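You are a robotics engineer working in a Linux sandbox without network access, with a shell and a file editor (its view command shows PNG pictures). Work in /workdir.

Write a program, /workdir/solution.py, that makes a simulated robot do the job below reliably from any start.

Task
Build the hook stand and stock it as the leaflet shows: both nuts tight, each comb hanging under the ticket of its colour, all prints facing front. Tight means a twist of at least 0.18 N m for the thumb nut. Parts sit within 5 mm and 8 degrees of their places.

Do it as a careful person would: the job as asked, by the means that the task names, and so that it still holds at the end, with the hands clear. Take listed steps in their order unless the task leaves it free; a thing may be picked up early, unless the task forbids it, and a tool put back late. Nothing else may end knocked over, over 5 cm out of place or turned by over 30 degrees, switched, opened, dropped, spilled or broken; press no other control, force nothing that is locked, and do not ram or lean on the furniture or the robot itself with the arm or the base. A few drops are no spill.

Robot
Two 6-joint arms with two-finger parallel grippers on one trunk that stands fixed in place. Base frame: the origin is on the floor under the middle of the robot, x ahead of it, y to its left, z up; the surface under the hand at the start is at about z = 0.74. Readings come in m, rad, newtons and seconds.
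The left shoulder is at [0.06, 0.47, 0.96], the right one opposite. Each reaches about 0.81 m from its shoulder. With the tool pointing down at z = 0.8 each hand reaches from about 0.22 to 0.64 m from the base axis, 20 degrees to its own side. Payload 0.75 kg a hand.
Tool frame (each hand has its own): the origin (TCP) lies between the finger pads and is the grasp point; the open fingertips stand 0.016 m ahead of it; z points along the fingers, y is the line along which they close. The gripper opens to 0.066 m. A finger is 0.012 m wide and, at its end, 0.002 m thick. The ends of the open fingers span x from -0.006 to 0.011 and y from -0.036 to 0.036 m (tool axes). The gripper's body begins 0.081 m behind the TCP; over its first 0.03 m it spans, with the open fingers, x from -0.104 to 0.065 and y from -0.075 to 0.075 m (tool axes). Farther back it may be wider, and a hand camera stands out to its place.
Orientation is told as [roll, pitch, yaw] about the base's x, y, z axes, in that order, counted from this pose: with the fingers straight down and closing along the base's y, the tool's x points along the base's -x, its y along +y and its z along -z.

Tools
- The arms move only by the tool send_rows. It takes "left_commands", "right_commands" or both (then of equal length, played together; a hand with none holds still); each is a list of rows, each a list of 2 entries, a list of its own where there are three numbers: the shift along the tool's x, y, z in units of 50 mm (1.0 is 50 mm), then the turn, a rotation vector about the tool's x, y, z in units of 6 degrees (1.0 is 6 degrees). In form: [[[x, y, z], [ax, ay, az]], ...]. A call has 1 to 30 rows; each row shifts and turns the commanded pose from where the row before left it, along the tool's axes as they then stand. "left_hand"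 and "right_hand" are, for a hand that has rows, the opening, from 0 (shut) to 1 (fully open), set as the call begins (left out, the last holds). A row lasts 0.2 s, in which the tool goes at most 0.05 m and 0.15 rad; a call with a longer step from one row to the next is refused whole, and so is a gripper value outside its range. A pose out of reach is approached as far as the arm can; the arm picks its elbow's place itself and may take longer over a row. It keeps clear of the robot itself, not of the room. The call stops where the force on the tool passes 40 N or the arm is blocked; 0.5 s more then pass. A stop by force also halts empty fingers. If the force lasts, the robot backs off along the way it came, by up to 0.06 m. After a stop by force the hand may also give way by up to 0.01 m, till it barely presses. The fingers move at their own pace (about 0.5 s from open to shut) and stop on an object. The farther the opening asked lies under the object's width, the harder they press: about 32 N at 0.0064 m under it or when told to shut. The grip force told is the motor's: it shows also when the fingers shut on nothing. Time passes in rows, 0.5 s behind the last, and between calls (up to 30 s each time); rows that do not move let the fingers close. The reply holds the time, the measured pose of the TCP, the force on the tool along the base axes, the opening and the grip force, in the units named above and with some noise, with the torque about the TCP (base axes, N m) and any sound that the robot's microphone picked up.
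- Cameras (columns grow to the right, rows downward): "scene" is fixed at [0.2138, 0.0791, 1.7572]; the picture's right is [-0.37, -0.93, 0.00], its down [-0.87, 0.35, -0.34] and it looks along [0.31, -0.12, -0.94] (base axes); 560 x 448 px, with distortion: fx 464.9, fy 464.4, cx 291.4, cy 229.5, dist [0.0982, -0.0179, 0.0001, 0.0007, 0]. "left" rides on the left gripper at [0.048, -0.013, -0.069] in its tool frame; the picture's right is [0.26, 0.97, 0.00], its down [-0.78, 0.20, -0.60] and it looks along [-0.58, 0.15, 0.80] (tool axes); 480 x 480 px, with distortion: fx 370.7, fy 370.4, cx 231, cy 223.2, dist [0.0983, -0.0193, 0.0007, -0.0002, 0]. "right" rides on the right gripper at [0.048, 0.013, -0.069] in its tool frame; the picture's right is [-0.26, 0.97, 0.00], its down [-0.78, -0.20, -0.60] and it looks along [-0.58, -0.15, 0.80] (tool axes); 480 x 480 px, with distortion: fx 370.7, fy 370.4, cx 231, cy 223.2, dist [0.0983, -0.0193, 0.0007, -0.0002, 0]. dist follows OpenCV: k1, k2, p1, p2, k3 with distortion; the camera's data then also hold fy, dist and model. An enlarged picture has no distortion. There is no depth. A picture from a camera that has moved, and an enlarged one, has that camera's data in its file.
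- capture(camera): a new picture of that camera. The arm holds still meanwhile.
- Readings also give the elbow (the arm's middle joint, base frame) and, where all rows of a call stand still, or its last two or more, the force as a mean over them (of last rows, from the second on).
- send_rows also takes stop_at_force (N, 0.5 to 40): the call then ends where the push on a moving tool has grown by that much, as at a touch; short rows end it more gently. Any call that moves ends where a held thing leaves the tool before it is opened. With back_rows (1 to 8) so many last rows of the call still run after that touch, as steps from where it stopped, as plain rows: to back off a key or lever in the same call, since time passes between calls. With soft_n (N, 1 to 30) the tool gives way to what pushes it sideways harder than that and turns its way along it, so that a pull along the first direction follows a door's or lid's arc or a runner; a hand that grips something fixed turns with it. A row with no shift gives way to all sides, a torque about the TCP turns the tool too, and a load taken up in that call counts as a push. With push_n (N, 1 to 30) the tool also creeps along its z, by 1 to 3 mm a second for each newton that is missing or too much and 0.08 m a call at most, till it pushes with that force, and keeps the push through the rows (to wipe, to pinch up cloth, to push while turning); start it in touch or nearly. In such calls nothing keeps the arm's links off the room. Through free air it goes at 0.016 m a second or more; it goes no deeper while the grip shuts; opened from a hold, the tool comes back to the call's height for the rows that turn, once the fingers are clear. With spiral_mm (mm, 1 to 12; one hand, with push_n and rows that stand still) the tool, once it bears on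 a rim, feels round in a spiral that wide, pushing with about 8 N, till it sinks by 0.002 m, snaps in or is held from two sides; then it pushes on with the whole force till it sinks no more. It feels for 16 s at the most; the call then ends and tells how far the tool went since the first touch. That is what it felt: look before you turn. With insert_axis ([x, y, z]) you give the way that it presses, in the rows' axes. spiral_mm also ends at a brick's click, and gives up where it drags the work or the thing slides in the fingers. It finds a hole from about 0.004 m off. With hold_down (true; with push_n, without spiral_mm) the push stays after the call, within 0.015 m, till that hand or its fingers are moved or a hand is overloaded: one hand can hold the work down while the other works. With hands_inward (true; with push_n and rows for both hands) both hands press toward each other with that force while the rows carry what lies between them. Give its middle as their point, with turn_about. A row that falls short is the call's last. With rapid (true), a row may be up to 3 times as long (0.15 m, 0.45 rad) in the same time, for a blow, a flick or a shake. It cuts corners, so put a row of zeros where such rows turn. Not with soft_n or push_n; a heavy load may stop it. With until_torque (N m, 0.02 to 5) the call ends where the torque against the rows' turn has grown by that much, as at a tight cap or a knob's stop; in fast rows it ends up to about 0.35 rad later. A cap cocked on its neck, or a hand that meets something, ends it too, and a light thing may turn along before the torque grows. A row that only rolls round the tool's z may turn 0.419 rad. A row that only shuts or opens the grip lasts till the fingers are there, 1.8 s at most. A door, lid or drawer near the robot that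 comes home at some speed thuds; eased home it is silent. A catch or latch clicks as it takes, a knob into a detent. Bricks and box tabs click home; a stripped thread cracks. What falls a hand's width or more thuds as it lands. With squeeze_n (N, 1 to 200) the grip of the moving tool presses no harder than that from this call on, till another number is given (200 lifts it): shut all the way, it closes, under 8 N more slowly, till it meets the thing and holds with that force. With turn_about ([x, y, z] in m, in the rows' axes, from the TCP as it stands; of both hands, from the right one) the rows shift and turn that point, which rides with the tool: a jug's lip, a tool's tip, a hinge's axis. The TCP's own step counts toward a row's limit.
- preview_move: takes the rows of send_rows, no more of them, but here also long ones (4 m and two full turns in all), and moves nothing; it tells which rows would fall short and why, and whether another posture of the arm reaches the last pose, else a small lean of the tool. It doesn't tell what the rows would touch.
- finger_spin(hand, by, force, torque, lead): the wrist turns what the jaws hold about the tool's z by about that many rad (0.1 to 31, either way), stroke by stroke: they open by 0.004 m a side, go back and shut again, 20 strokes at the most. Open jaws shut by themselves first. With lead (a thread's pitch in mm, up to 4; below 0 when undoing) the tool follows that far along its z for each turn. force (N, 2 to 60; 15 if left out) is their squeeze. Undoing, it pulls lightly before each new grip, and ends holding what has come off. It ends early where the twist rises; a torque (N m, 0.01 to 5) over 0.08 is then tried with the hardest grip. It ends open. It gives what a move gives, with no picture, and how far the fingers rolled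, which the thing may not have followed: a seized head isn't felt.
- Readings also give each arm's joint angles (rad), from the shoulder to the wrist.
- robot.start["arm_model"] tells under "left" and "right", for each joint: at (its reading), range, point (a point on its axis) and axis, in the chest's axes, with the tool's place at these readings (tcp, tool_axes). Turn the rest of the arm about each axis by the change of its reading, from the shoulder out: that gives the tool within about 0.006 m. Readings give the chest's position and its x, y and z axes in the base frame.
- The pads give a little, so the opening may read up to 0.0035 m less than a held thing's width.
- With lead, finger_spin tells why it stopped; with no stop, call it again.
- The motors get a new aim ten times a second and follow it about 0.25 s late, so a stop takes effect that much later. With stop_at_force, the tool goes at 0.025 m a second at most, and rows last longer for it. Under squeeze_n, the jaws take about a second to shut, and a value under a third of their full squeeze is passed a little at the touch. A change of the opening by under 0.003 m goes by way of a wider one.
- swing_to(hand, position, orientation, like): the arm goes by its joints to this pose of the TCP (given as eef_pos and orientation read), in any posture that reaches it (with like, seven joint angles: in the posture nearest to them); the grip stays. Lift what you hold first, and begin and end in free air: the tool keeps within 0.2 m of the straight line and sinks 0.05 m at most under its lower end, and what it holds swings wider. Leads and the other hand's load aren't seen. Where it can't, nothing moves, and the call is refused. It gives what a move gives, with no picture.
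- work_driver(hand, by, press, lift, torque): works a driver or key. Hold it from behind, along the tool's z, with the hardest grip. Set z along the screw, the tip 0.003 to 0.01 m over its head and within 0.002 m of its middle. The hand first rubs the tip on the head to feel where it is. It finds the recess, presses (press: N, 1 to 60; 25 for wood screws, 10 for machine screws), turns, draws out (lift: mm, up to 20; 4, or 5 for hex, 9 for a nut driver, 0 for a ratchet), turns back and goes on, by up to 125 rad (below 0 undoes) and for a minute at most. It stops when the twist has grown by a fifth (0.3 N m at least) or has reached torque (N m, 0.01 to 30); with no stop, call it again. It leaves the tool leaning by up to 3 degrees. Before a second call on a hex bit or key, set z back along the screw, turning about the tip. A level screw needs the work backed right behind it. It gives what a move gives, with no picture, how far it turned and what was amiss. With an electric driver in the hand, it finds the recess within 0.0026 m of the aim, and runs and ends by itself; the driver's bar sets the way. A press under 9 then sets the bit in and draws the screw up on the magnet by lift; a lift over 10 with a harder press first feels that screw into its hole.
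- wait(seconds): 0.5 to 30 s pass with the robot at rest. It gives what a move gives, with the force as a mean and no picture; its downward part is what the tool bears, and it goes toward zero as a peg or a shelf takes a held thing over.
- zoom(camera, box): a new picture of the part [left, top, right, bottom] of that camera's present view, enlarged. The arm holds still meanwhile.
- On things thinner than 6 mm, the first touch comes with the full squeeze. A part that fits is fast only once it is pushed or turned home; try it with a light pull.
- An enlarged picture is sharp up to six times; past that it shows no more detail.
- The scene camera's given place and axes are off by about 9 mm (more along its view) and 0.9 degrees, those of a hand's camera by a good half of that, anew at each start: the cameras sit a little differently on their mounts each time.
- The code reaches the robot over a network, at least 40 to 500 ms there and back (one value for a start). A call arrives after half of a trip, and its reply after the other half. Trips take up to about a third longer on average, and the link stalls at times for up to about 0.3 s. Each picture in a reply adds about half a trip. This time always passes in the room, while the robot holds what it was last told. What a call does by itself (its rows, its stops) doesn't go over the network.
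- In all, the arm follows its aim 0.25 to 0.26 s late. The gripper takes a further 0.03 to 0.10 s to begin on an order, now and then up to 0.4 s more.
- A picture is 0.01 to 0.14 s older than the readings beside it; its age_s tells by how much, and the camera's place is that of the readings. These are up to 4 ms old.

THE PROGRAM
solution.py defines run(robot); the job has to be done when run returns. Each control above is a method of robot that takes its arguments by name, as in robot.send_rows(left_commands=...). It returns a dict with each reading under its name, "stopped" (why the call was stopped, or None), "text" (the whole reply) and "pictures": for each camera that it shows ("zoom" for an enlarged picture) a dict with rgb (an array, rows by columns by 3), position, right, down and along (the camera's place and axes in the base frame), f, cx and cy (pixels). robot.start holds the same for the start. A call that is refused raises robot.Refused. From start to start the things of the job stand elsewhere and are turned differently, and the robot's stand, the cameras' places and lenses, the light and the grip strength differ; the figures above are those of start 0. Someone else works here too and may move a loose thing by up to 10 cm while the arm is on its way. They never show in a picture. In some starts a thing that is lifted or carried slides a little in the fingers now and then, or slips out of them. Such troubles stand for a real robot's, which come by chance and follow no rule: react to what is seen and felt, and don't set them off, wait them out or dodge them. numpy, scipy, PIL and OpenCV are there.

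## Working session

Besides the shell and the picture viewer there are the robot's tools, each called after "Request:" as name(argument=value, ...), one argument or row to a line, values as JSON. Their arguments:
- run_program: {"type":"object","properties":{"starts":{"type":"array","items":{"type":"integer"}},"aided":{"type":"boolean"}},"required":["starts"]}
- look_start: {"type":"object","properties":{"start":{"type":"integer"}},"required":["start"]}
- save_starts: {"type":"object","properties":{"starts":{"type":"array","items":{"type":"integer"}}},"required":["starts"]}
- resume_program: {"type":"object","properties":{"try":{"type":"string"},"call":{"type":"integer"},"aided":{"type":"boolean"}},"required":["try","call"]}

Start 0 reads:
time_s: 0.0
left_eef_pos: [0.3436, 0.0877, 1.0441]
left_orientation: [0.01, 0.007, 0.0]
left_ft_force: [0.1, 1.9, -0.5]
left_wrist_torque: [-0.01, 0.02, 0.02]
left_width: 0.0659
left_gripper_force: 0.1
left_joint angles: [0.932, 0.438, 0.0, 1.009, 0.0, 1.709, 0.932]
left_elbow: [0.1632, 0.325, 1.2056]
right_eef_pos: [0.3103, -0.1707, 1.0745]
right_orientation: [-0.011, 0.007, 0.0]
right_ft_force: [0.0, 0.7, 0.3]
right_wrist_torque: [0.0, 0.02, -0.01]
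right_width: 0.0659
right_gripper_force: 0.2
right_joint angles: [0.874, 0.115, 0.0, 1.379, -0.002, 1.66, 0.873]
right_elbow: [0.1209, -0.3985, 1.2495]
chest position: [0.0, -0.0001, 0.96]
chest axes: [[1.0, 0.0, 0.0], [0.0, 1.0, 0.0], [0.0, 0.0, 1.0]]
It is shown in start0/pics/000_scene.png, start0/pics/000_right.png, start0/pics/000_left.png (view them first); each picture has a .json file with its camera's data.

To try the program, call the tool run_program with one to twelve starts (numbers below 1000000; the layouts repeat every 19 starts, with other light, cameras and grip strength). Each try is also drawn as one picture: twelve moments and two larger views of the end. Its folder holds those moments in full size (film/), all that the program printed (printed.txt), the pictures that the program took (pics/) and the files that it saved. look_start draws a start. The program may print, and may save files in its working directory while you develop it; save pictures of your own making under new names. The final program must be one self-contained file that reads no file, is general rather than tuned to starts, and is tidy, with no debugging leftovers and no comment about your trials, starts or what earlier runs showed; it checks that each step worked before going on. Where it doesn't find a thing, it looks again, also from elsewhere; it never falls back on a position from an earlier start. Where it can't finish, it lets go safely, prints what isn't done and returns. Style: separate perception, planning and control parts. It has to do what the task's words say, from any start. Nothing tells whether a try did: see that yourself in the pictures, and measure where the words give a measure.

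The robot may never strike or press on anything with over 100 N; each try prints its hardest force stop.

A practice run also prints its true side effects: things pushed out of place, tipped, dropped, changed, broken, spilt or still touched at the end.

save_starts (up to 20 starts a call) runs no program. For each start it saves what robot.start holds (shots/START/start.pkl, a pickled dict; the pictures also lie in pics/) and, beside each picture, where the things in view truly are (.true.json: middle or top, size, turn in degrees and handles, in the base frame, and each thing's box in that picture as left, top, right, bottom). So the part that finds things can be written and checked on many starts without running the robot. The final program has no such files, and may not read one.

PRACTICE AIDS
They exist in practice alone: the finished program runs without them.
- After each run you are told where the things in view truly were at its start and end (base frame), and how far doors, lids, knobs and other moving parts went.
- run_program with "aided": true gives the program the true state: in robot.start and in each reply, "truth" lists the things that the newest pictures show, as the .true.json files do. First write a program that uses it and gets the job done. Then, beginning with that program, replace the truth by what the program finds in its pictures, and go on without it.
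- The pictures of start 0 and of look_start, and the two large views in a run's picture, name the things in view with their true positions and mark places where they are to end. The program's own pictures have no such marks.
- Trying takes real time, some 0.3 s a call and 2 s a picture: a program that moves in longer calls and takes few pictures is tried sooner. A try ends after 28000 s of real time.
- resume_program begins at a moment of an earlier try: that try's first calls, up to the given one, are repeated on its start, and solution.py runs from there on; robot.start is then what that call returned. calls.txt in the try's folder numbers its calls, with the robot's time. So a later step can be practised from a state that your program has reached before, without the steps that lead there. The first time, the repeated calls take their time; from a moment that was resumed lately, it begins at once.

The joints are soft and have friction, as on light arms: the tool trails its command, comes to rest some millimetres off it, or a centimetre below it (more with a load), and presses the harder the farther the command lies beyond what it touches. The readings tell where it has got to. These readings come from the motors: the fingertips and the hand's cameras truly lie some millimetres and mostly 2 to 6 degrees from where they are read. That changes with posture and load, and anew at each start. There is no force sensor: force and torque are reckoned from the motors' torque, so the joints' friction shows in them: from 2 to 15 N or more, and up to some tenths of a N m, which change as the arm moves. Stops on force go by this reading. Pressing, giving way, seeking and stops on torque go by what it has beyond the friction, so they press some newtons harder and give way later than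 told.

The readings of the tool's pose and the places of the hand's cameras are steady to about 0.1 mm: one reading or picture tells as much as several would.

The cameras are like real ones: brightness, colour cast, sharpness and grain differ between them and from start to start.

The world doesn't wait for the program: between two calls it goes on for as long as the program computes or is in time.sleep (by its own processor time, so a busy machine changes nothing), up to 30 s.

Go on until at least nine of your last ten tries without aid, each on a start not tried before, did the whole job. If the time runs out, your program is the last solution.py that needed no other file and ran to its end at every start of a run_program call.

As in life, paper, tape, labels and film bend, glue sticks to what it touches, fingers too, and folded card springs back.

```bash
cd /workdir; ls -laR . | head -50; nproc; free -g; python3 -c "import cv2, numpy, scipy; print(cv2.__version__, numpy.__version__, scipy.__version__)"; cat start0/pics/*.json
```

```text
.:
total 16
drwxr-xr-x  4 agent agent 4096 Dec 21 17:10 .
drwxr-xr-x 22 root  root  4096 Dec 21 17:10 ..
drwxr-xr-x  2 agent agent 4096 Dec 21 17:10 pics
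drwxr-xr-x  3 agent agent 4096 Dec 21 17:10 start0

./pics:
total 8
drwxr-xr-x 2 agent agent 4096 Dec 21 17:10 .
drwxr-xr-x 4 agent agent 4096 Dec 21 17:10 ..

./start0:
total 12
drwxr-xr-x 3 agent agent 4096 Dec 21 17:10 .
drwxr-xr-x 4 agent agent 4096 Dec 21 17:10 ..
drwxr-xr-x 2 agent agent 4096 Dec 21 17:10 pics

./start0/pics:
total 976
drwxr-xr-x 2 agent agent   4096 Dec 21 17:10 .
drwxr-xr-x 3 agent agent   4096 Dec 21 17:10 ..
-rw-r--r-- 1 agent agent    274 Jan  1  1970 000_left.json
-rw-r--r-- 1 agent agent 294547 Jan  1  1970 000_left.png
-rw-r--r-- 1 agent agent    279 Jan  1  1970 000_right.json
-rw-r--r-- 1 agent agent 327785 Jan  1  1970 000_right.png
-rw-r--r-- 1 agent agent    275 Jan  1  1970 000_scene.json
-rw-r--r-- 1 agent agent 349643 Jan  1  1970 000_scene.png
2
               total        used        free      shared  buff/cache   available
Mem:               3           0           3           0           0           3
Swap:              0           0           0
4.12.0 2.3.5 1.16.1
{"position": [0.2965, 0.0743, 1.114], "right": [-0.2552, 0.9668, 0.0124], "down": [0.7802, 0.1983, 0.5932], "along": [0.5711, 0.161, -0.805], "f": 370.7, "cx": 231.0, "cy": 223.2, "fy": 370.4, "dist": [0.0983, -0.0193, 0.0007, -0.0002, 0], "model": "radial", "age_s": 0.044}{"position": [0.2635, -0.1576, 1.1444], "right": [0.2559, 0.9666, -0.012], "down": [0.7797, -0.1991, 0.5936], "along": [0.5714, -0.1612, -0.8047], "f": 370.7, "cx": 231.0, "cy": 223.2, "fy": 370.4, "dist": [0.0983, -0.0193, 0.0007, -0.0002, 0], "model": "radial", "age_s": 0.042}{"position": [0.2138, 0.0791, 1.7572], "right": [-0.3716, -0.9284, 0.0], "down": [-0.8745, 0.35, -0.3359], "along": [0.3119, -0.1248, -0.9419], "f": 464.9, "cx": 291.4, "cy": 229.5, "fy": 464.4, "dist": [0.0982, -0.0179, 0.0001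, 0.0007, 0], "model": "radial", "age_s": 0.031}
```

View /workdir/start0/pics/000_scene.png

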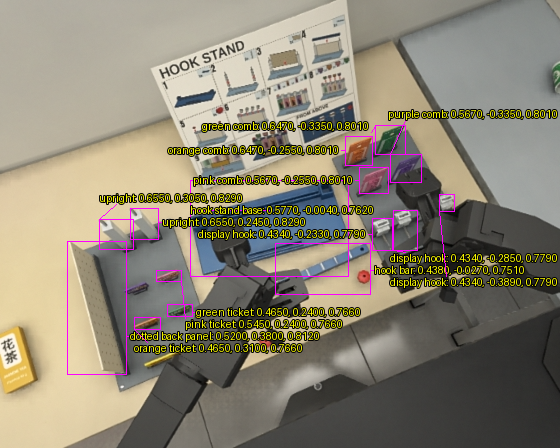

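View /workdir/start0/pics/000_right.png

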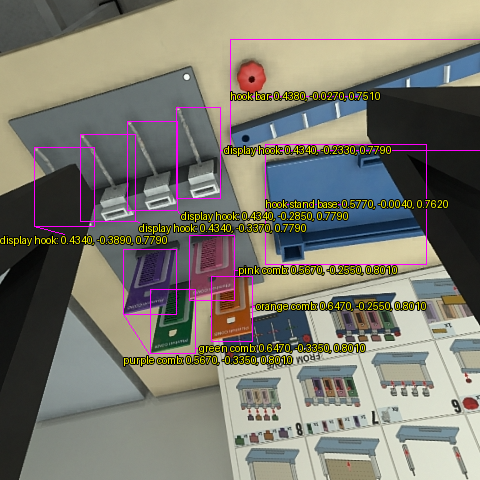

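View /workdir/start0/pics/000_left.png

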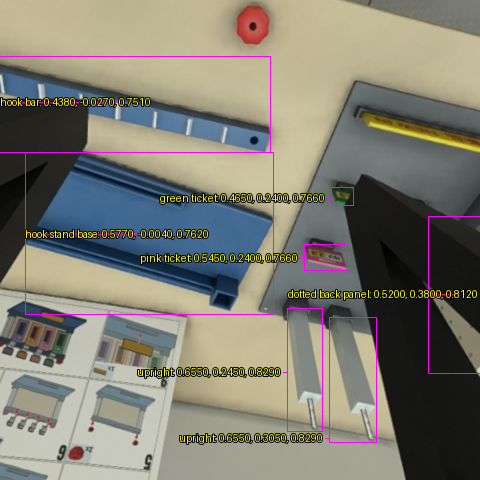

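Request:
save_starts(
  starts=[0,1,2,3,4,5,6,7,8,9,10,11,12,13,14,15,16,17,18],
)

```text
shots/0: start.pkl, pics/000_scene.true.json, pics/000_right.true.json, pics/000_left.true.json
shots/1: start.pkl, pics/000_scene.true.json, pics/000_right.true.json, pics/000_left.true.json
shots/2: start.pkl, pics/000_scene.true.json, pics/000_right.true.json, pics/000_left.true.json
shots/3: start.pkl, pics/000_scene.true.json, pics/000_right.true.json, pics/000_left.true.json
shots/4: start.pkl, pics/000_scene.true.json, pics/000_right.true.json, pics/000_left.true.json
shots/5: start.pkl, pics/000_scene.true.json, pics/000_right.true.json, pics/000_left.true.json
shots/6: start.pkl, pics/000_scene.true.json, pics/000_right.true.json, pics/000_left.true.json
shots/7: start.pkl, pics/000_scene.true.json, pics/000_right.true.json, pics/000_left.true.json
shots/8: start.pkl, pics/000_scene.true.json, pics/000_right.true.json, pics/000_left.true.json
shots/9: start.pkl, pics/000_scene.true.json, pics/000_right.true.json, pics/000_left.true.json
shots/10: start.pkl, pics/000_scene.true.json, pics/000_right.true.json, pics/000_left.true.json
shots/11: start.pkl, pics/000_scene.true.json, pics/000_right.true.json, pics/000_left.true.json
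shots/12: start.pkl, pics/000_scene.true.json, pics/000_right.true.json, pics/000_left.true.json
shots/13: start.pkl, pics/000_scene.true.json, pics/000_right.true.json, pics/000_left.true.json
shots/14: start.pkl, pics/000_scene.true.json, pics/000_right.true.json, pics/000_left.true.json
shots/15: start.pkl, pics/000_scene.true.json, pics/000_right.true.json, pics/000_left.true.json
shots/16: start.pkl, pics/000_scene.true.json, pics/000_right.true.json, pics/000_left.true.json
shots/17: start.pkl, pics/000_scene.true.json, pics/000_right.true.json, pics/000_left.true.json
shots/18: start.pkl, pics/000_scene.true.json, pics/000_right.true.json, pics/000_left.true.json
```

```bash
cd /workdir; ls shots/0 shots/0/pics; cat shots/0/pics/000_scene.true.json; echo; python3 -c "
import pickle
d=pickle.load(open('shots/0/start.pkl','rb'))
for k,v in d.items():
    if k=='pictures':
        for c,p in v.items(): print(c,{a:(b.shape if a=='rgb' else b) for a,b in p.items()})
    else: print(k,v)
"
```

```text
shots/0:
pics
start.pkl

shots/0/pics:
000_left.json
000_left.png
000_left.true.json
000_right.json
000_right.png
000_right.true.json
000_scene.json
000_scene.png
000_scene.true.json
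{"time_s": 0.0, "things": [{"name": "hook stand base", "centre": [0.577, -0.004, 0.762], "size": [0.34, 0.145, 0.044], "yaw": -97.0, "tilt": 0, "foot_top_z": [0.74, 0.784], "box": [190, 180, 348, 276]}, {"name": "upright", "centre": [0.655, 0.245, 0.829], "size": [0.02, 0.02, 0.166], "yaw": -90.0, "tilt": 0, "foot_top_z": [0.746, 0.912], "box": [130, 208, 158, 239]}, {"name": "upright", "centre": [0.655, 0.305, 0.829], "size": [0.02, 0.02, 0.166], "yaw": -90.0, "tilt": 0, "foot_top_z": [0.746, 0.912], "box": [99, 219, 133, 249]}, {"name": "dotted back panel", "centre": [0.52, 0.38, 0.812], "size": [0.262, 0.003, 0.132], "yaw": 0.0, "tilt": 0, "foot_top_z": [0.746, 0.878], "box": [67, 241, 126, 374]}, {"name": "hook bar", "centre": [0.438, -0.027, 0.751], "size": [0.328, 0.02, 0.023], "yaw": -88.0, "tilt": 0, "foot_top_z": [0.74, 0.763], "box": [275, 243, 370, 294]}, {"name": "display hook", "centre": [0.434, -0.233, 0.779], "size": [0.028, 0.099, 0.04], "yaw": -90.0, "tilt": 0, "foot_top_z": [0.759, 0.799], "box": [372, 218, 392, 250]}, {"name": "green comb", "centre": [0.647, -0.335, 0.801], "size": [0.052, 0.006, 0.11], "yaw": -90.0, "tilt": 2, "foot_top_z": [0.746, 0.856], "box": [375, 125, 405, 154]}, {"name": "green ticket", "centre": [0.465, 0.24, 0.766], "size": [0.046, 0.003, 0.041], "yaw": -90.0, "tilt": 0, "foot_top_z": [0.746, 0.787], "box": [167, 304, 192, 316]}, {"name": "display hook", "centre": [0.434, -0.285, 0.779], "size": [0.028, 0.099, 0.04], "yaw": -90.0, "tilt": 0, "foot_top_z": [0.759, 0.799], "box": [393, 210, 417, 250]}, {"name": "pink comb", "centre": [0.567, -0.255, 0.801], "size": [0.052, 0.006, 0.11], "yaw": -90.0, "tilt": 2, "foot_top_z": [0.746, 0.856], "box": [359, 167, 388, 193]}, {"name": "pink ticket", "centre": [0.545, 0.24, 0.766], "size":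 [0.046, 0.003, 0.041], "yaw": -90.0, "tilt": 0, "foot_top_z": [0.746, 0.787], "box": [156, 270, 181, 281]}, {"name": "display hook", "centre": [0.434, -0.337, 0.779], "size": [0.028, 0.099, 0.04], "yaw": -90.0, "tilt": 0, "foot_top_z": [0.759, 0.799]}, {"name": "orange comb", "centre": [0.647, -0.255, 0.801], "size": [0.052, 0.006, 0.11], "yaw": -90.0, "tilt": 2, "foot_top_z": [0.746, 0.856], "box": [345, 136, 372, 165]}, {"name": "orange ticket", "centre": [0.465, 0.31, 0.766], "size": [0.046, 0.003, 0.041], "yaw": -90.0, "tilt": 0, "foot_top_z": [0.746, 0.787], "box": [134, 317, 160, 329]}, {"name": "display hook", "centre": [0.434, -0.389, 0.779], "size": [0.028, 0.099, 0.04], "yaw": -90.0, "tilt": 0, "foot_top_z": [0.759, 0.799], "box": [439, 194, 454, 211]}, {"name": "purple comb", "centre": [0.567, -0.335, 0.801], "size": [0.052, 0.006, 0.11], "yaw": -90.0, "tilt": 2, "foot_top_z": [0.746, 0.856], "box": [390, 154, 421, 182]}]}
stopped None
text time_s: 0.0
left_eef_pos: [0.3436, 0.0877, 1.0441]
left_orientation: [0.01, 0.007, 0.0]
left_ft_force: [0.1, 1.9, -0.5]
left_wrist_torque: [-0.01, 0.02, 0.02]
left_width: 0.0659
left_gripper_force: 0.1
left_joint angles: [0.932, 0.438, 0.0, 1.009, 0.0, 1.709, 0.932]
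left_elbow: [0.1632, 0.325, 1.2056]
right_eef_pos: [0.3103, -0.1707, 1.0745]
right_orientation: [-0.011, 0.007, 0.0]
right_ft_force: [0.0, 0.7, 0.3]
right_wrist_torque: [0.0, 0.02, -0.01]
right_width: 0.0659
right_gripper_force: 0.2
right_joint angles: [0.874, 0.115, 0.0, 1.379, -0.002, 1.66, 0.873]
right_elbow: [0.1209, -0.3985, 1.2495]
chest position: [0.0, -0.0001, 0.96]
chest axes: [[1.0, 0.0, 0.0], [0.0, 1.0, 0.0], [0.0, 0.0, 1.0]]
time_s 0.0
left_eef_pos [0.3436, 0.0877, 1.0441]
left_orientation [0.01, 0.007, 0.0]
left_ft_force [0.1, 1.9, -0.5]
left_wrist_torque [-0.01, 0.02, 0.02]
left_width 0.0659
left_gripper_force 0.1
left_joint angles [0.932, 0.438, 0.0, 1.009, 0.0, 1.709, 0.932]
left_elbow [0.1632, 0.325, 1.2056]
right_eef_pos [0.3103, -0.1707, 1.0745]
right_orientation [-0.011, 0.007, 0.0]
right_ft_force [0.0, 0.7, 0.3]
right_wrist_torque [0.0, 0.02, -0.01]
right_width 0.0659
right_gripper_force 0.2
right_joint angles [0.874, 0.115, 0.0, 1.379, -0.002, 1.66, 0.873]
right_elbow [0.1209, -0.3985, 1.2495]
chest position [0.0, -0.0001, 0.96]
chest axes [[1.0, 0.0, 0.0], [0.0, 1.0, 0.0], [0.0, 0.0, 1.0]]
scene {'position': array([0.2138, 0.0791, 1.7572]), 'right': array([-0.3716, -0.9284,  0.    ]), 'down': array([-0.8745,  0.35  , -0.3359]), 'along': array([ 0.3119, -0.1248, -0.9419]), 'f': 464.9, 'cx': 291.4, 'cy': 229.5, 'fy': 464.4, 'dist': array([ 0.0982, -0.0179,  0.0001,  0.0007,  0.    ]), 'model': 'radial', 'age_s': 0.031, 'rgb': (448, 560, 3)}
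right {'position': array([ 0.2635, -0.1576,  1.1444]), 'right': array([ 0.2559,  0.9666, -0.012 ]), 'down': array([ 0.7797, -0.1991,  0.5936]), 'along': array([ 0.5714, -0.1612, -0.8047]), 'f': 370.7, 'cx': 231.0, 'cy': 223.2, 'fy': 370.4, 'dist': array([ 0.0983, -0.0193,  0.0007, -0.0002,  0.    ]), 'model': 'radial', 'age_s': 0.042, 'rgb': (480, 480, 3)}
left {'position': array([0.2965, 0.0743, 1.114 ]), 'right': array([-0.2552,  0.9668,  0.0124]), 'down': array([0.7802, 0.1983, 0.5932]), 'along': array([ 0.5711,  0.161 , -0.805 ]), 'f': 370.7, 'cx': 231.0, 'cy': 223.2, 'fy': 370.4, 'dist': array([ 0.0983, -0.0193,  0.0007, -0.0002,  0.    ]), 'model': 'radial', 'age_s': 0.044, 'rgb': (480, 480, 3)}
arm_model {'left': {'at': [0.93288, 0.43755, 0.0, 1.00845, -0.00017, 1.70955, 0.93166], 'range': [[-3.05433, 3.05433], [-1.81514, 1.22173], [0.0, 0.0], [0.03491, 3.10669], [-3.05433, 3.05433], [-1.8326, 2.19911], [-3.05433, 3.05433]], 'point': [[0.06, 0.47, -0.048], [0.06, 0.47, 0.0], [0.06, 0.47, 0.0], [0.1678, 0.3246, 0.2465], [0.286, 0.1652, 0.2714], [0.3451, 0.0855, 0.2839], [0.3443, 0.0866, 0.1791]], 'axis': [[0.0, 0.0, -1.0], [0.8033, 0.5956, 0.0], [0.0, 0.0, 0.0], [0.8033, 0.5956, 0.0], [-0.591, 0.797, -0.1245], [0.8033, 0.5956, 0.0003], [0.0081, -0.0113, 0.9999]], 'slides': [False, False, False, False, False, False, False], 'tcp': [0.3436, 0.0877, 0.0841], 'tool_axes': [[-1.0, 0.0004, 0.0073], [0.0004, 0.9999, 0.0113], [-0.0073, 0.0113, -0.9999]]}, 'right': {'at': [0.87493, 0.11519, 0.0, 1.37898, -0.00087, 1.66068, 0.87336], 'range': [[-3.05433, 3.05433], [-1.81514, 1.22173], [0.0, 0.0], [0.03491, 3.10669], [-3.05433, 3.05433], [-1.8326, 2.19911], [-3.05433, 3.05433]], 'point': [[0.06, -0.47, -0.0481], [0.06, -0.47, 0.0], [0.06, -0.47, 0.0], [0.12, -0.3981, 0.2912],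 [0.2479, -0.2451, 0.3065], [0.3118, -0.1686, 0.3141], [0.311, -0.1697, 0.2094]], 'axis': [[0.0, 0.0, 1.0], [-0.7675, 0.641, 0.0], [0.0, 0.0, 0.0], [-0.7675, 0.641, 0.0], [0.6392, 0.7652, 0.0766], [-0.7675, 0.6411, -0.0009], [-0.0077, -0.0107, -0.9999]], 'slides': [False, False, False, False, False, False, False], 'tcp': [0.3103, -0.1707, 0.1144], 'tool_axes': [[-1.0, -0.0007, 0.007], [-0.0008, 0.9999, -0.0107], [-0.0069, -0.0107, -0.9999]]}}
```

```bash
cd /workdir; python3 -c "
import pickle, numpy as np, cv2
ims=[pickle.load(open(f'shots/{i}/start.pkl','rb'))['pictures']['scene']['rgb'] for i in range(19)]
ims.append(np.zeros_like(ims[0]))
for k in range(2):
  sub=ims[k*9:k*9+9]
  M=np.vstack([np.hstack(sub[r*3:r*3+3]) for r in range(3)])
  cv2.imwrite(f'pics/m{k}.png',M[...,::-1])
import json
for i in range(19):
  print('==',i)
  seen=set()
  for c in ['scene','left','right']:
    for t in json.load(open(f'shots/{i}/pics/000_{c}.true.json'))['things']:
      key=(t['name'],tuple(t['centre']))
      if key in seen: continue
      seen.add(key)
      if i<4: print(t['name'],t['centre'],t['size'],t['yaw'],t['tilt'],{k:v for k,v in t.items() if k not in ['name','centre','size','yaw','tilt','box','foot_top_z']})
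"
cat > solution.py <<'E'
import numpy as np
def run(robot):
    r=robot.send_rows(left_commands=[[[0.5,0.9,0],[0,0,0]]]*5,right_commands=[[[0.3,-0.9,0],[0,0,0]]]*5)
    print(r['text'])
    r=robot.capture(camera='scene')
    for b in ([140,0,380,190],[150,40,260,130],[250,10,360,100],[170,100,280,190],[260,70,370,160],[180,170,380,330],[50,190,220,400],[320,110,480,270]):
        r=robot.zoom(camera='scene',box=b)
        print(r['text'], {k:(v.shape if k=='rgb' else v) for k,v in r['pictures']['zoom'].items()})
E
```

```text
== 0
hook stand base [0.577, -0.004, 0.762] [0.34, 0.145, 0.044] -97.0 0 {}
upright [0.655, 0.245, 0.829] [0.02, 0.02, 0.166] -90.0 0 {}
upright [0.655, 0.305, 0.829] [0.02, 0.02, 0.166] -90.0 0 {}
dotted back panel [0.52, 0.38, 0.812] [0.262, 0.003, 0.132] 0.0 0 {}
hook bar [0.438, -0.027, 0.751] [0.328, 0.02, 0.023] -88.0 0 {}
display hook [0.434, -0.233, 0.779] [0.028, 0.099, 0.04] -90.0 0 {}
green comb [0.647, -0.335, 0.801] [0.052, 0.006, 0.11] -90.0 2 {}
green ticket [0.465, 0.24, 0.766] [0.046, 0.003, 0.041] -90.0 0 {}
display hook [0.434, -0.285, 0.779] [0.028, 0.099, 0.04] -90.0 0 {}
pink comb [0.567, -0.255, 0.801] [0.052, 0.006, 0.11] -90.0 2 {}
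pink ticket [0.545, 0.24, 0.766] [0.046, 0.003, 0.041] -90.0 0 {}
display hook [0.434, -0.337, 0.779] [0.028, 0.099, 0.04] -90.0 0 {}
orange comb [0.647, -0.255, 0.801] [0.052, 0.006, 0.11] -90.0 2 {}
orange ticket [0.465, 0.31, 0.766] [0.046, 0.003, 0.041] -90.0 0 {}
display hook [0.434, -0.389, 0.779] [0.028, 0.099, 0.04] -90.0 0 {}
purple comb [0.567, -0.335, 0.801] [0.052, 0.006, 0.11] -90.0 2 {}
== 1
hook stand base [0.464, -0.115, 0.762] [0.34, 0.145, 0.044] -89.0 0 {}
upright [0.555, 0.145, 0.829] [0.02, 0.02, 0.166] -90.0 0 {}
upright [0.555, 0.205, 0.829] [0.02, 0.02, 0.166] -90.0 0 {}
dotted back panel [0.42, 0.28, 0.812] [0.262, 0.003, 0.132] 0.0 0 {}
hook bar [0.358, -0.092, 0.751] [0.328, 0.02, 0.023] 92.0 0 {}
display hook [0.334, -0.333, 0.779] [0.028, 0.099, 0.04] -90.0 0 {}
green comb [0.547, -0.435, 0.801] [0.052, 0.006, 0.11] -90.0 2 {}
green ticket [0.365, 0.14, 0.766] [0.046, 0.003, 0.041] -90.0 0 {}
display hook [0.334, -0.385, 0.779] [0.028, 0.099, 0.04] -90.0 0 {}
pink comb [0.467, -0.355, 0.801] [0.052, 0.006, 0.11] -90.0 2 {}
pink ticket [0.445, 0.14, 0.766] [0.046, 0.003, 0.041] -90.0 0 {}
display hook [0.334, -0.437, 0.779] [0.028, 0.099, 0.04] -90.0 0 {}
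orange comb [0.547, -0.355, 0.801] [0.052, 0.006, 0.11] -90.0 2 {}
orange ticket [0.365, 0.21, 0.766] [0.046, 0.003, 0.041] -90.0 0 {}
display hook [0.334, -0.489, 0.779] [0.028, 0.099, 0.04] -90.0 0 {}
purple comb [0.467, -0.435, 0.801] [0.052, 0.006, 0.11] -90.0 2 {}
== 2
hook stand base [0.589, -0.015, 0.762] [0.34, 0.145, 0.044] -77.0 0 {}
upright [0.655, 0.245, 0.829] [0.02, 0.02, 0.166] -90.0 0 {}
upright [0.655, 0.305, 0.829] [0.02, 0.02, 0.166] -90.0 0 {}
dotted back panel [0.52, 0.38, 0.812] [0.262, 0.003, 0.132] 0.0 0 {}
hook bar [0.442, -0.024, 0.751] [0.328, 0.02, 0.023] -90.0 0 {}
display hook [0.434, -0.233, 0.779] [0.028, 0.099, 0.04] -90.0 0 {}
green comb [0.647, -0.335, 0.801] [0.052, 0.006, 0.11] -90.0 2 {}
green ticket [0.465, 0.24, 0.766] [0.046, 0.003, 0.041] -90.0 0 {}
display hook [0.434, -0.285, 0.779] [0.028, 0.099, 0.04] -90.0 0 {}
pink comb [0.567, -0.255, 0.801] [0.052, 0.006, 0.11] -90.0 2 {}
pink ticket [0.545, 0.24, 0.766] [0.046, 0.003, 0.041] -90.0 0 {}
display hook [0.434, -0.337, 0.779] [0.028, 0.099, 0.04] -90.0 0 {}
orange comb [0.647, -0.255, 0.801] [0.052, 0.006, 0.11] -90.0 2 {}
orange ticket [0.465, 0.31, 0.766] [0.046, 0.003, 0.041] -90.0 0 {}
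display hook [0.434, -0.389, 0.779] [0.028, 0.099, 0.04] -90.0 0 {}
purple comb [0.567, -0.335, 0.801] [0.052, 0.006, 0.11] -90.0 2 {}
== 3
hook stand base [0.602, -0.107, 0.762] [0.34, 0.145, 0.044] -90.0 0 {}
upright [0.655, 0.145, 0.829] [0.02, 0.02, 0.166] -90.0 0 {}
upright [0.655, 0.205, 0.829] [0.02, 0.02, 0.166] -90.0 0 {}
dotted back panel [0.52, 0.28, 0.812] [0.262, 0.003, 0.132] 0.0 0 {}
hook bar [0.454, -0.099, 0.751] [0.328, 0.02, 0.023] -92.0 0 {}
display hook [0.43, -0.287, 0.751] [0.028, 0.099, 0.04] 112.0 104 {}
green comb [0.647, -0.435, 0.801] [0.052, 0.006, 0.11] -90.0 2 {}
green ticket [0.465, 0.14, 0.766] [0.046, 0.003, 0.041] -90.0 0 {}
display hook [0.434, -0.385, 0.779] [0.028, 0.099, 0.04] -90.0 0 {}
pink comb [0.567, -0.355, 0.801] [0.052, 0.006, 0.11] -90.0 2 {}
pink ticket [0.545, 0.14, 0.766] [0.046, 0.003, 0.041] -90.0 0 {}
display hook [0.434, -0.437, 0.779] [0.028, 0.099, 0.04] -90.0 0 {}
orange comb [0.647, -0.355, 0.801] [0.052, 0.006, 0.11] -90.0 2 {}
orange ticket [0.465, 0.21, 0.766] [0.046, 0.003, 0.041] -90.0 0 {}
display hook [0.434, -0.489, 0.779] [0.028, 0.099, 0.04] -90.0 0 {}
purple comb [0.567, -0.435, 0.801] [0.052, 0.006, 0.11] -90.0 2 {}
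== 4
== 5
== 6
== 7
== 8
== 9
== 10
== 11
== 12
== 13
== 14
== 15
== 16
== 17
== 18
```

Request:
run_program(
  starts=[0],
  aided=true,
)

```text
start 0: the program crashed; ended at 0 s after 1 calls; force stops 0; side effects: none; picture: runs/002_start0/film.png
truly, at the start (base frame, m): hook stand base middle [0.577, -0.004, 0.762], turned -97.0 degrees; upright middle [0.655, 0.245, 0.829], turned -90.0 degrees; upright middle [0.655, 0.305, 0.829], turned -90.0 degrees; dotted back panel middle [0.52, 0.38, 0.812], turned 0.0 degrees; hook bar middle [0.438, -0.027, 0.751], turned -88.0 degrees; display hook middle [0.434, -0.233, 0.779], turned -90.0 degrees; green comb middle [0.647, -0.335, 0.801], turned -90.0 degrees; green ticket middle [0.465, 0.24, 0.766], turned -90.0 degrees; display hook middle [0.434, -0.285, 0.779], turned -90.0 degrees; pink comb middle [0.567, -0.255, 0.801], turned -90.0 degrees; pink ticket middle [0.545, 0.24, 0.766], turned -90.0 degrees; display hook middle [0.434, -0.337, 0.779], turned -90.0 degrees; orange comb middle [0.647, -0.255, 0.801], turned -90.0 degrees; orange ticket middle [0.465, 0.31, 0.766], turned -90.0 degrees; display hook middle [0.434, -0.389, 0.779], turned -90.0 degrees; purple comb middle [0.567, -0.335, 0.801], turned -90.0 degrees
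truly, at the end (base frame, m): hook stand base middle [0.577, -0.004, 0.762], turned -97.0 degrees; upright middle [0.655, 0.245, 0.829], turned -90.0 degrees; upright middle [0.655, 0.305, 0.829], turned -90.0 degrees; dotted back panel middle [0.52, 0.38, 0.812], turned 0.0 degrees; hook bar middle [0.438, -0.027, 0.751], turned -88.0 degrees; display hook middle [0.434, -0.233, 0.779], turned -90.0 degrees; green comb middle [0.647, -0.335, 0.801], turned -90.0 degrees; green ticket middle [0.465, 0.24, 0.766], turned -90.0 degrees; display hook middle [0.434, -0.285, 0.779], turned -90.0 degrees; pink comb middle [0.567, -0.255, 0.801], turned -90.0 degrees; pink ticket middle [0.545, 0.24, 0.766], turned -90.0 degrees; display hook middle [0.434, -0.337, 0.779], turned -90.0 degrees; orange comb middle [0.647, -0.255, 0.801], turned -90.0 degrees; orange ticket middle [0.465, 0.31, 0.766], turned -90.0 degrees; display hook middle [0.434, -0.389, 0.779], turned -90.0 degrees; purple comb middle [0.567, -0.335, 0.801], turned -90.0 degrees
Traceback (most recent call last):
  File "solution.py", line 3, in run
    r=robot.send_rows(left_commands=[[[0.5,0.9,0],[0,0,0]]]*5,right_commands=[[[0.3,-0.9,0],[0,0,0]]]*5)
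Refused: row 1 steps farther than a row can; nothing moved
```

View /workdir/pics/m0.png

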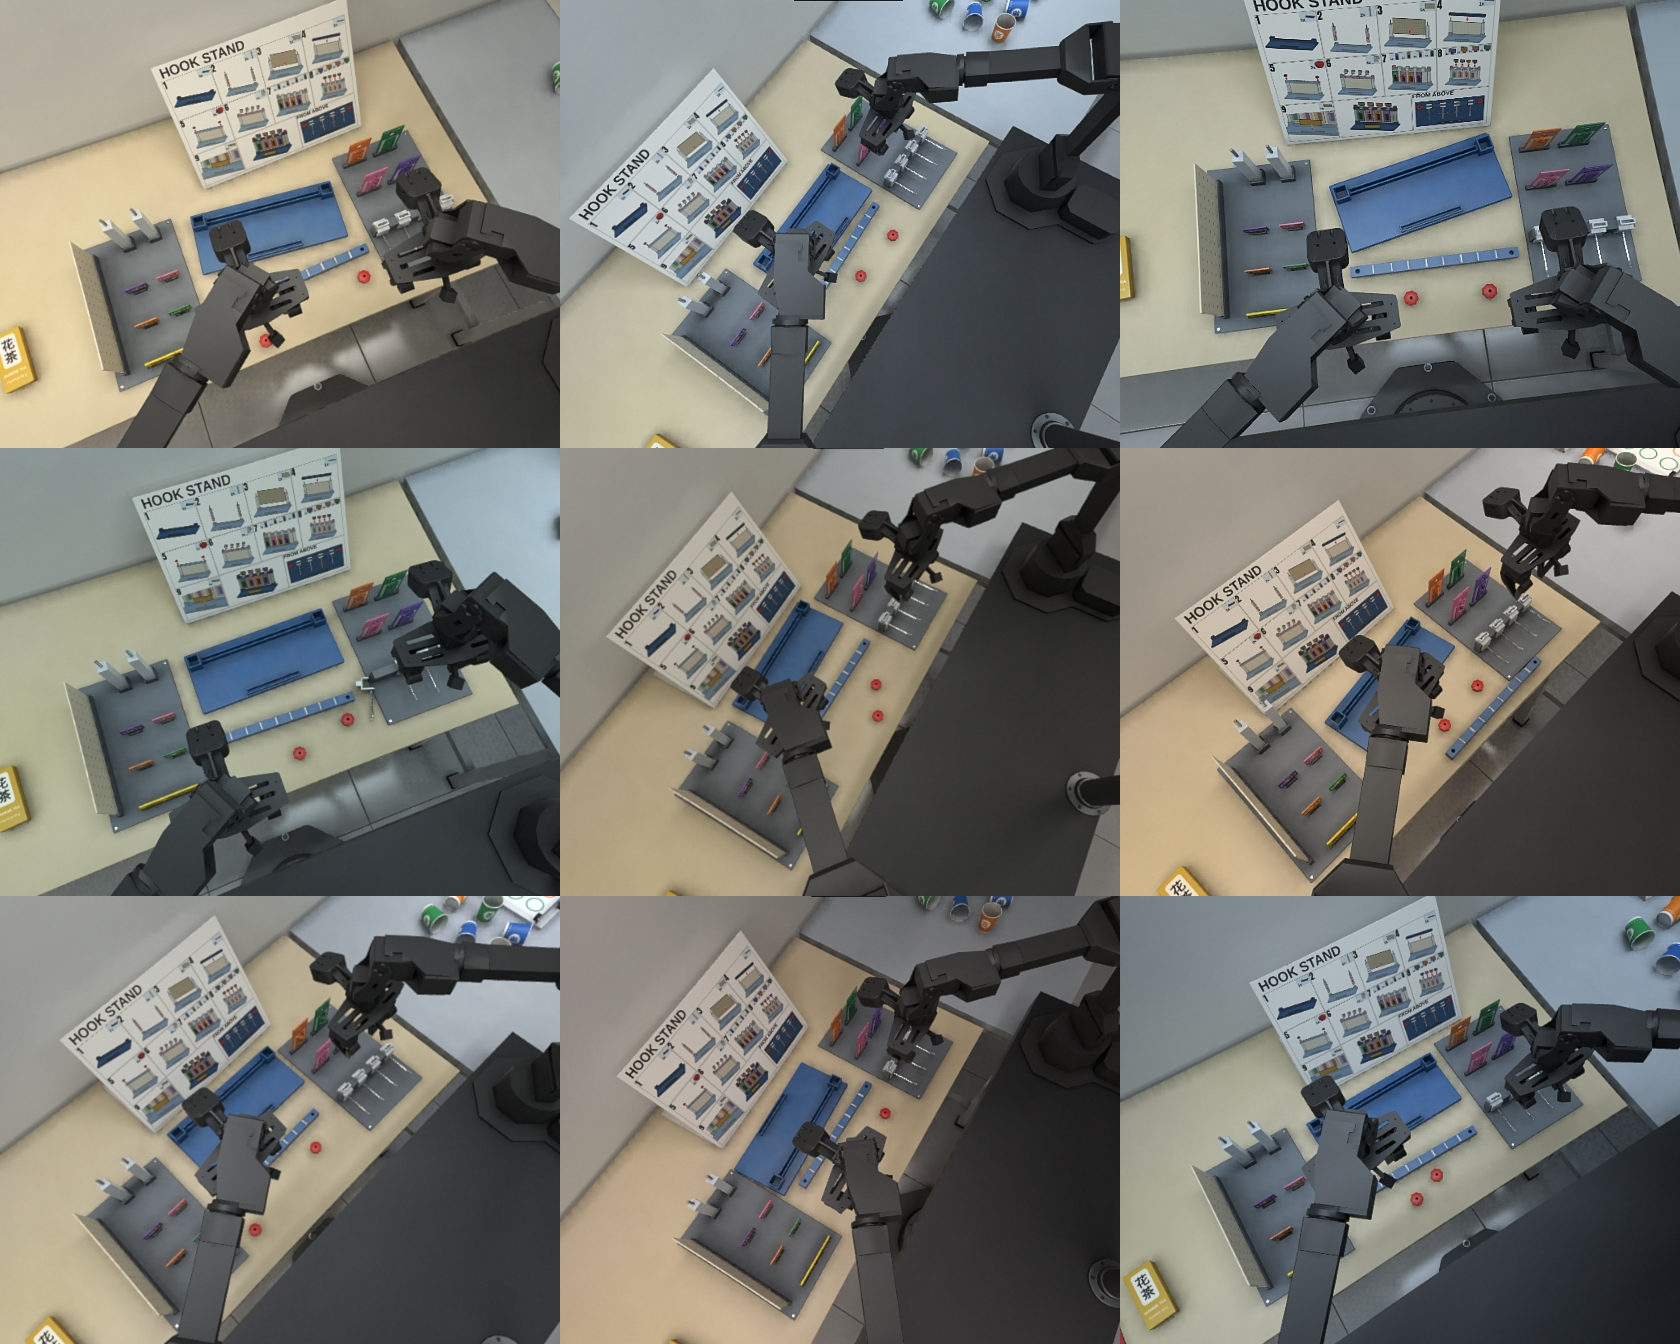

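```bash
cd /workdir; 
cat > solution.py <<'E'
import numpy as np
def run(robot):
    r=robot.send_rows(left_commands=[[[0.3,0.9,0],[0,0,0]]]*6,right_commands=[[[0.3,-0.9,0],[0,0,0]]]*6)
    print(r['text'])
    print(r.keys())
    r=robot.capture(camera='scene')
    print(r.get('truth'))
    for b in ([140,0,380,190],[155,60,220,125],[205,45,270,110],[245,30,310,95],[295,15,360,80],[175,100,240,165],[215,85,280,150],[255,70,320,135],[300,55,365,120],[185,130,250,195],[235,110,300,175],[290,90,360,160],[180,170,380,330],[50,190,220,400],[320,110,480,270]):
        r=robot.zoom(camera='scene',box=b)
    print(r['text'], {k:(v.shape if k=='rgb' else v) for k,v in r['pictures']['zoom'].items()})
E
python3 -c "
import pickle, numpy as np, cv2
ims=[pickle.load(open(f'shots/{i}/start.pkl','rb'))['pictures']['scene']['rgb'] for i in range(19)]
ims+= [np.zeros_like(ims[0])]*2
sub=ims[9:21]
M=np.vstack([np.hstack(sub[r*3:r*3+3]) for r in range(4)])
cv2.imwrite(f'pics/m1.png',M[...,::-1])
import json
for i in range(19):
  print('==',i)
  seen=set()
  for c in ['scene','left','right']:
    for t in json.load(open(f'shots/{i}/pics/000_{c}.true.json'))['things']:
      key=(t['name'],tuple(t['centre']))
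      if key in seen: continue
      seen.add(key)
      if t['name'] in ('hook stand base','hook bar','dotted back panel') or t['tilt']>3: print(t['name'],t['centre'],t['size'],t['yaw'],t['tilt'],{k:v for k,v in t.items() if k not in ['name','centre','size','yaw','tilt','box','foot_top_z']})
"
```

```text
== 0
hook stand base [0.577, -0.004, 0.762] [0.34, 0.145, 0.044] -97.0 0 {}
dotted back panel [0.52, 0.38, 0.812] [0.262, 0.003, 0.132] 0.0 0 {}
hook bar [0.438, -0.027, 0.751] [0.328, 0.02, 0.023] -88.0 0 {}
== 1
hook stand base [0.464, -0.115, 0.762] [0.34, 0.145, 0.044] -89.0 0 {}
dotted back panel [0.42, 0.28, 0.812] [0.262, 0.003, 0.132] 0.0 0 {}
hook bar [0.358, -0.092, 0.751] [0.328, 0.02, 0.023] 92.0 0 {}
== 2
hook stand base [0.589, -0.015, 0.762] [0.34, 0.145, 0.044] -77.0 0 {}
dotted back panel [0.52, 0.38, 0.812] [0.262, 0.003, 0.132] 0.0 0 {}
hook bar [0.442, -0.024, 0.751] [0.328, 0.02, 0.023] -90.0 0 {}
== 3
hook stand base [0.602, -0.107, 0.762] [0.34, 0.145, 0.044] -90.0 0 {}
dotted back panel [0.52, 0.28, 0.812] [0.262, 0.003, 0.132] 0.0 0 {}
hook bar [0.454, -0.099, 0.751] [0.328, 0.02, 0.023] -92.0 0 {}
display hook [0.43, -0.287, 0.751] [0.028, 0.099, 0.04] 112.0 104 {}
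== 4
hook stand base [0.534, 0.041, 0.762] [0.34, 0.145, 0.044] -87.0 0 {}
dotted back panel [0.42, 0.43, 0.812] [0.262, 0.003, 0.132] 0.0 0 {}
hook bar [0.39, 0.047, 0.751] [0.328, 0.02, 0.023] 89.0 0 {}
== 5
hook stand base [0.507, -0.008, 0.762] [0.34, 0.145, 0.044] -80.0 0 {}
dotted back panel [0.47, 0.38, 0.812] [0.262, 0.003, 0.132] 0.0 0 {}
hook bar [0.292, -0.134, 0.751] [0.328, 0.02, 0.023] -88.0 0 {}
== 6
hook stand base [0.537, -0.023, 0.762] [0.34, 0.145, 0.044] -89.0 0 {}
dotted back panel [0.42, 0.38, 0.812] [0.262, 0.003, 0.132] 0.0 0 {}
hook bar [0.385, 0.012, 0.751] [0.328, 0.02, 0.023] -88.0 0 {}
== 7
hook stand base [0.562, 0.026, 0.762] [0.34, 0.145, 0.044] 93.0 0 {}
dotted back panel [0.47, 0.38, 0.812] [0.262, 0.003, 0.132] 0.0 0 {}
hook bar [0.453, -0.014, 0.751] [0.328, 0.02, 0.023] -91.0 0 {}
== 8
hook stand base [0.543, 0.086, 0.762] [0.34, 0.145, 0.044] -89.0 0 {}
dotted back panel [0.47, 0.48, 0.812] [0.262, 0.003, 0.132] 0.0 0 {}
hook bar [0.396, 0.1, 0.751] [0.328, 0.02, 0.023] -91.0 0 {}
== 9
hook stand base [0.474, 0.057, 0.762] [0.34, 0.145, 0.044] -87.0 0 {}
dotted back panel [0.42, 0.43, 0.812] [0.262, 0.003, 0.132] 0.0 0 {}
hook bar [0.338, 0.027, 0.751] [0.328, 0.02, 0.023] -92.0 0 {}
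== 10
hook stand base [0.549, 0.094, 0.762] [0.34, 0.145, 0.044] 87.0 0 {}
dotted back panel [0.47, 0.48, 0.812] [0.262, 0.003, 0.132] 0.0 0 {}
hook bar [0.411, 0.098, 0.751] [0.328, 0.02, 0.023] -100.0 0 {}
== 11
hook stand base [0.561, 0.001, 0.762] [0.34, 0.145, 0.044] -76.0 0 {}
dotted back panel [0.47, 0.38, 0.812] [0.262, 0.003, 0.132] 0.0 0 {}
hook bar [0.402, -0.006, 0.751] [0.328, 0.02, 0.023] -94.0 0 {}
== 12
hook stand base [0.62, 0.049, 0.762] [0.34, 0.145, 0.044] -91.0 0 {}
dotted back panel [0.52, 0.43, 0.812] [0.262, 0.003, 0.132] 0.0 0 {}
hook bar [0.453, 0.045, 0.751] [0.328, 0.02, 0.023] -89.0 0 {}
== 13
hook stand base [0.568, 0.047, 0.762] [0.34, 0.145, 0.044] -93.0 0 {}
dotted back panel [0.47, 0.43, 0.812] [0.262, 0.003, 0.132] 0.0 0 {}
hook bar [0.408, 0.056, 0.751] [0.328, 0.02, 0.023] -98.0 0 {}
== 14
hook stand base [0.518, 0.08, 0.762] [0.34, 0.145, 0.044] 88.0 0 {}
dotted back panel [0.47, 0.48, 0.812] [0.262, 0.003, 0.132] 0.0 0 {}
hook bar [0.292, 0.094, 0.751] [0.328, 0.02, 0.023] 90.0 0 {}
== 15
hook stand base [0.594, -0.056, 0.762] [0.34, 0.145, 0.044] -85.0 0 {}
dotted back panel [0.52, 0.33, 0.812] [0.262, 0.003, 0.132] 0.0 0 {}
hook bar [0.458, -0.063, 0.751] [0.328, 0.02, 0.023] -91.0 0 {}
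display hook [0.421, -0.518, 0.754] [0.028, 0.099, 0.04] 75.0 90 {}
== 16
hook stand base [0.591, -0.103, 0.762] [0.34, 0.145, 0.044] -92.0 0 {}
dotted back panel [0.47, 0.28, 0.812] [0.262, 0.003, 0.132] 0.0 0 {}
hook bar [0.425, -0.1, 0.751] [0.328, 0.02, 0.023] -92.0 0 {}
display hook [0.405, -0.442, 0.774] [0.028, 0.099, 0.04] 77.0 25 {}
== 17
hook stand base [0.568, 0.005, 0.762] [0.34, 0.145, 0.044] 83.0 0 {}
dotted back panel [0.47, 0.38, 0.812] [0.262, 0.003, 0.132] 0.0 0 {}
hook bar [0.422, 0.0, 0.751] [0.328, 0.02, 0.023] -93.0 0 {}
== 18
hook stand base [0.541, 0.051, 0.762] [0.34, 0.145, 0.044] -84.0 0 {}
dotted back panel [0.47, 0.43, 0.812] [0.262, 0.003, 0.132] 0.0 0 {}
hook bar [0.408, 0.047, 0.751] [0.328, 0.02, 0.023] -85.0 0 {}
```

Request:
run_program(
  starts=[0],
  aided=true,
)

```text
start 0: the program ran to its end; ended at 8 s after 17 calls; force stops 0; side effects: none; picture: runs/003_start0/film.png
truly, at the start (base frame, m): hook stand base middle [0.577, -0.004, 0.762], turned -97.0 degrees; upright middle [0.655, 0.245, 0.829], turned -90.0 degrees; upright middle [0.655, 0.305, 0.829], turned -90.0 degrees; dotted back panel middle [0.52, 0.38, 0.812], turned 0.0 degrees; hook bar middle [0.438, -0.027, 0.751], turned -88.0 degrees; display hook middle [0.434, -0.233, 0.779], turned -90.0 degrees; green comb middle [0.647, -0.335, 0.801], turned -90.0 degrees; green ticket middle [0.465, 0.24, 0.766], turned -90.0 degrees; display hook middle [0.434, -0.285, 0.779], turned -90.0 degrees; pink comb middle [0.567, -0.255, 0.801], turned -90.0 degrees; pink ticket middle [0.545, 0.24, 0.766], turned -90.0 degrees; display hook middle [0.434, -0.337, 0.779], turned -90.0 degrees; orange comb middle [0.647, -0.255, 0.801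], turned -90.0 degrees; orange ticket middle [0.465, 0.31, 0.766], turned -90.0 degrees; display hook middle [0.434, -0.389, 0.779], turned -90.0 degrees; purple comb middle [0.567, -0.335, 0.801], turned -90.0 degrees
truly, at the end (base frame, m): hook stand base middle [0.577, -0.004, 0.762], turned -97.0 degrees; upright middle [0.655, 0.245, 0.829], turned -90.0 degrees; upright middle [0.655, 0.305, 0.829], turned -90.0 degrees; dotted back panel middle [0.52, 0.38, 0.812], turned 0.0 degrees; hook bar middle [0.438, -0.027, 0.751], turned -88.0 degrees; display hook middle [0.434, -0.233, 0.779], turned -90.0 degrees; green comb middle [0.647, -0.335, 0.801], turned -90.0 degrees; green ticket middle [0.465, 0.24, 0.766], turned -90.0 degrees; display hook middle [0.434, -0.285, 0.779], turned -90.0 degrees; pink comb middle [0.567, -0.255, 0.801], turned -90.0 degrees; pink ticket middle [0.545, 0.24, 0.766], turned -90.0 degrees; display hook middle [0.434, -0.337, 0.779], turned -90.0 degrees; orange comb middle [0.647, -0.255, 0.801], turned -90.0 degrees; orange ticket middle [0.465, 0.31, 0.766], turned -90.0 degrees; display hook middle [0.434, -0.389, 0.779], turned -90.0 degrees; purple comb middle [0.567, -0.335, 0.801], turned -90.0 degrees
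: -97.0, 'tilt': 0, 'foot_top_z': [0.74, 0.784]}, {'name': 'upright', 'centre': [0.655, 0.245, 0.829], 'size': [0.02, 0.02, 0.166], 'yaw': -90.0, 'tilt': 0, 'foot_top_z': [0.746, 0.912]}, {'name': 'upright', 'centre': [0.655, 0.305, 0.829], 'size': [0.02, 0.02, 0.166], 'yaw': -90.0, 'tilt': 0, 'foot_top_z': [0.746, 0.912]}, {'name': 'dotted back panel', 'centre': [0.52, 0.38, 0.812], 'size': [0.262, 0.003, 0.132], 'yaw': 0.0, 'tilt': 0, 'foot_top_z': [0.746, 0.878]}, {'name': 'hook bar', 'centre': [0.438, -0.027, 0.751], 'size': [0.328, 0.02, 0.023], 'yaw': -88.0, 'tilt': 0, 'foot_top_z': [0.74, 0.763]}, {'name': 'display hook', 'centre': [0.434, -0.233, 0.779], 'size': [0.028, 0.099, 0.04], 'yaw': -90.0, 'tilt': 0, 'foot_top_z': [0.759, 0.799]}, {'name': 'green comb', 'centre': [0.647, -0.335, 0.801], 'size': [0.052, 0.006, 0.11], 'yaw': -90.0, 'tilt': 2, 'foot_top_z': [0.746, 0.856]}, {'name': 'green ticket', 'centre': [0.465, 0.24, 0.766], 'size': [0.046, 0.003, 0.041], 'yaw': -90.0, 'tilt': 0, 'foot_top_z': [0.746, 0.787]}, {'name': 'display hook', 'centre': [0.434, -0.285, 0.779], 'size': [0.028, 0.099, 0.04], 'yaw': -90.0, 'tilt': 0, 'foot_top_z': [0.759, 0.799]}, {'name': 'pink comb', 'centre': [0.567, -0.255, 0.801], 'size': [0.052, 0.006, 0.11], 'yaw': -90.0, 'tilt': 2, 'foot_top_z': [0.746, 0.856]}, {'name': 'pink ticket', 'centre': [0.545, 0.24, 0.766], 'size': [0.046, 0.003, 0.041], 'yaw': -90.0, 'tilt': 0, 'foot_top_z': [0.746, 0.787]}, {'name': 'display hook', 'centre': [0.434, -0.337, 0.779], 'size': [0.028, 0.099, 0.04], 'yaw': -90.0, 'tilt': 0, 'foot_top_z': [0.759, 0.799]}, {'name': 'orange comb', 'centre': [0.647, -0.255, 0.801], 'size': [0.052, 0.006, 0.11], 'yaw': -90.0, 'tilt': 2, 'foot_top_z': [0.746, 0.856]}, {'name': 'orange ticket', 'centre': [0.465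, 0.31, 0.766], 'size': [0.046, 0.003, 0.041], 'yaw': -90.0, 'tilt': 0, 'foot_top_z': [0.746, 0.787]}, {'name': 'display hook', 'centre': [0.434, -0.389, 0.779], 'size': [0.028, 0.099, 0.04], 'yaw': -90.0, 'tilt': 0, 'foot_top_z': [0.759, 0.799]}, {'name': 'purple comb', 'centre': [0.567, -0.335, 0.801], 'size': [0.052, 0.006, 0.11], 'yaw': -90.0, 'tilt': 2, 'foot_top_z': [0.746, 0.856]}]
2.80 times; it has an f, cx and cy of its own {'position': array([0.2138, 0.0791, 1.7572]), 'right': array([-0.3716, -0.9284,  0.    ]), 'down': array([-0.8745,  0.35  , -0.3359]), 'along': array([ 0.3119, -0.1248, -0.9419]), 'f': 1299.8, 'cx': -19.2, 'cy': 332.2, 'age_s': 0.029, 'rgb': (445, 560, 3)}
```

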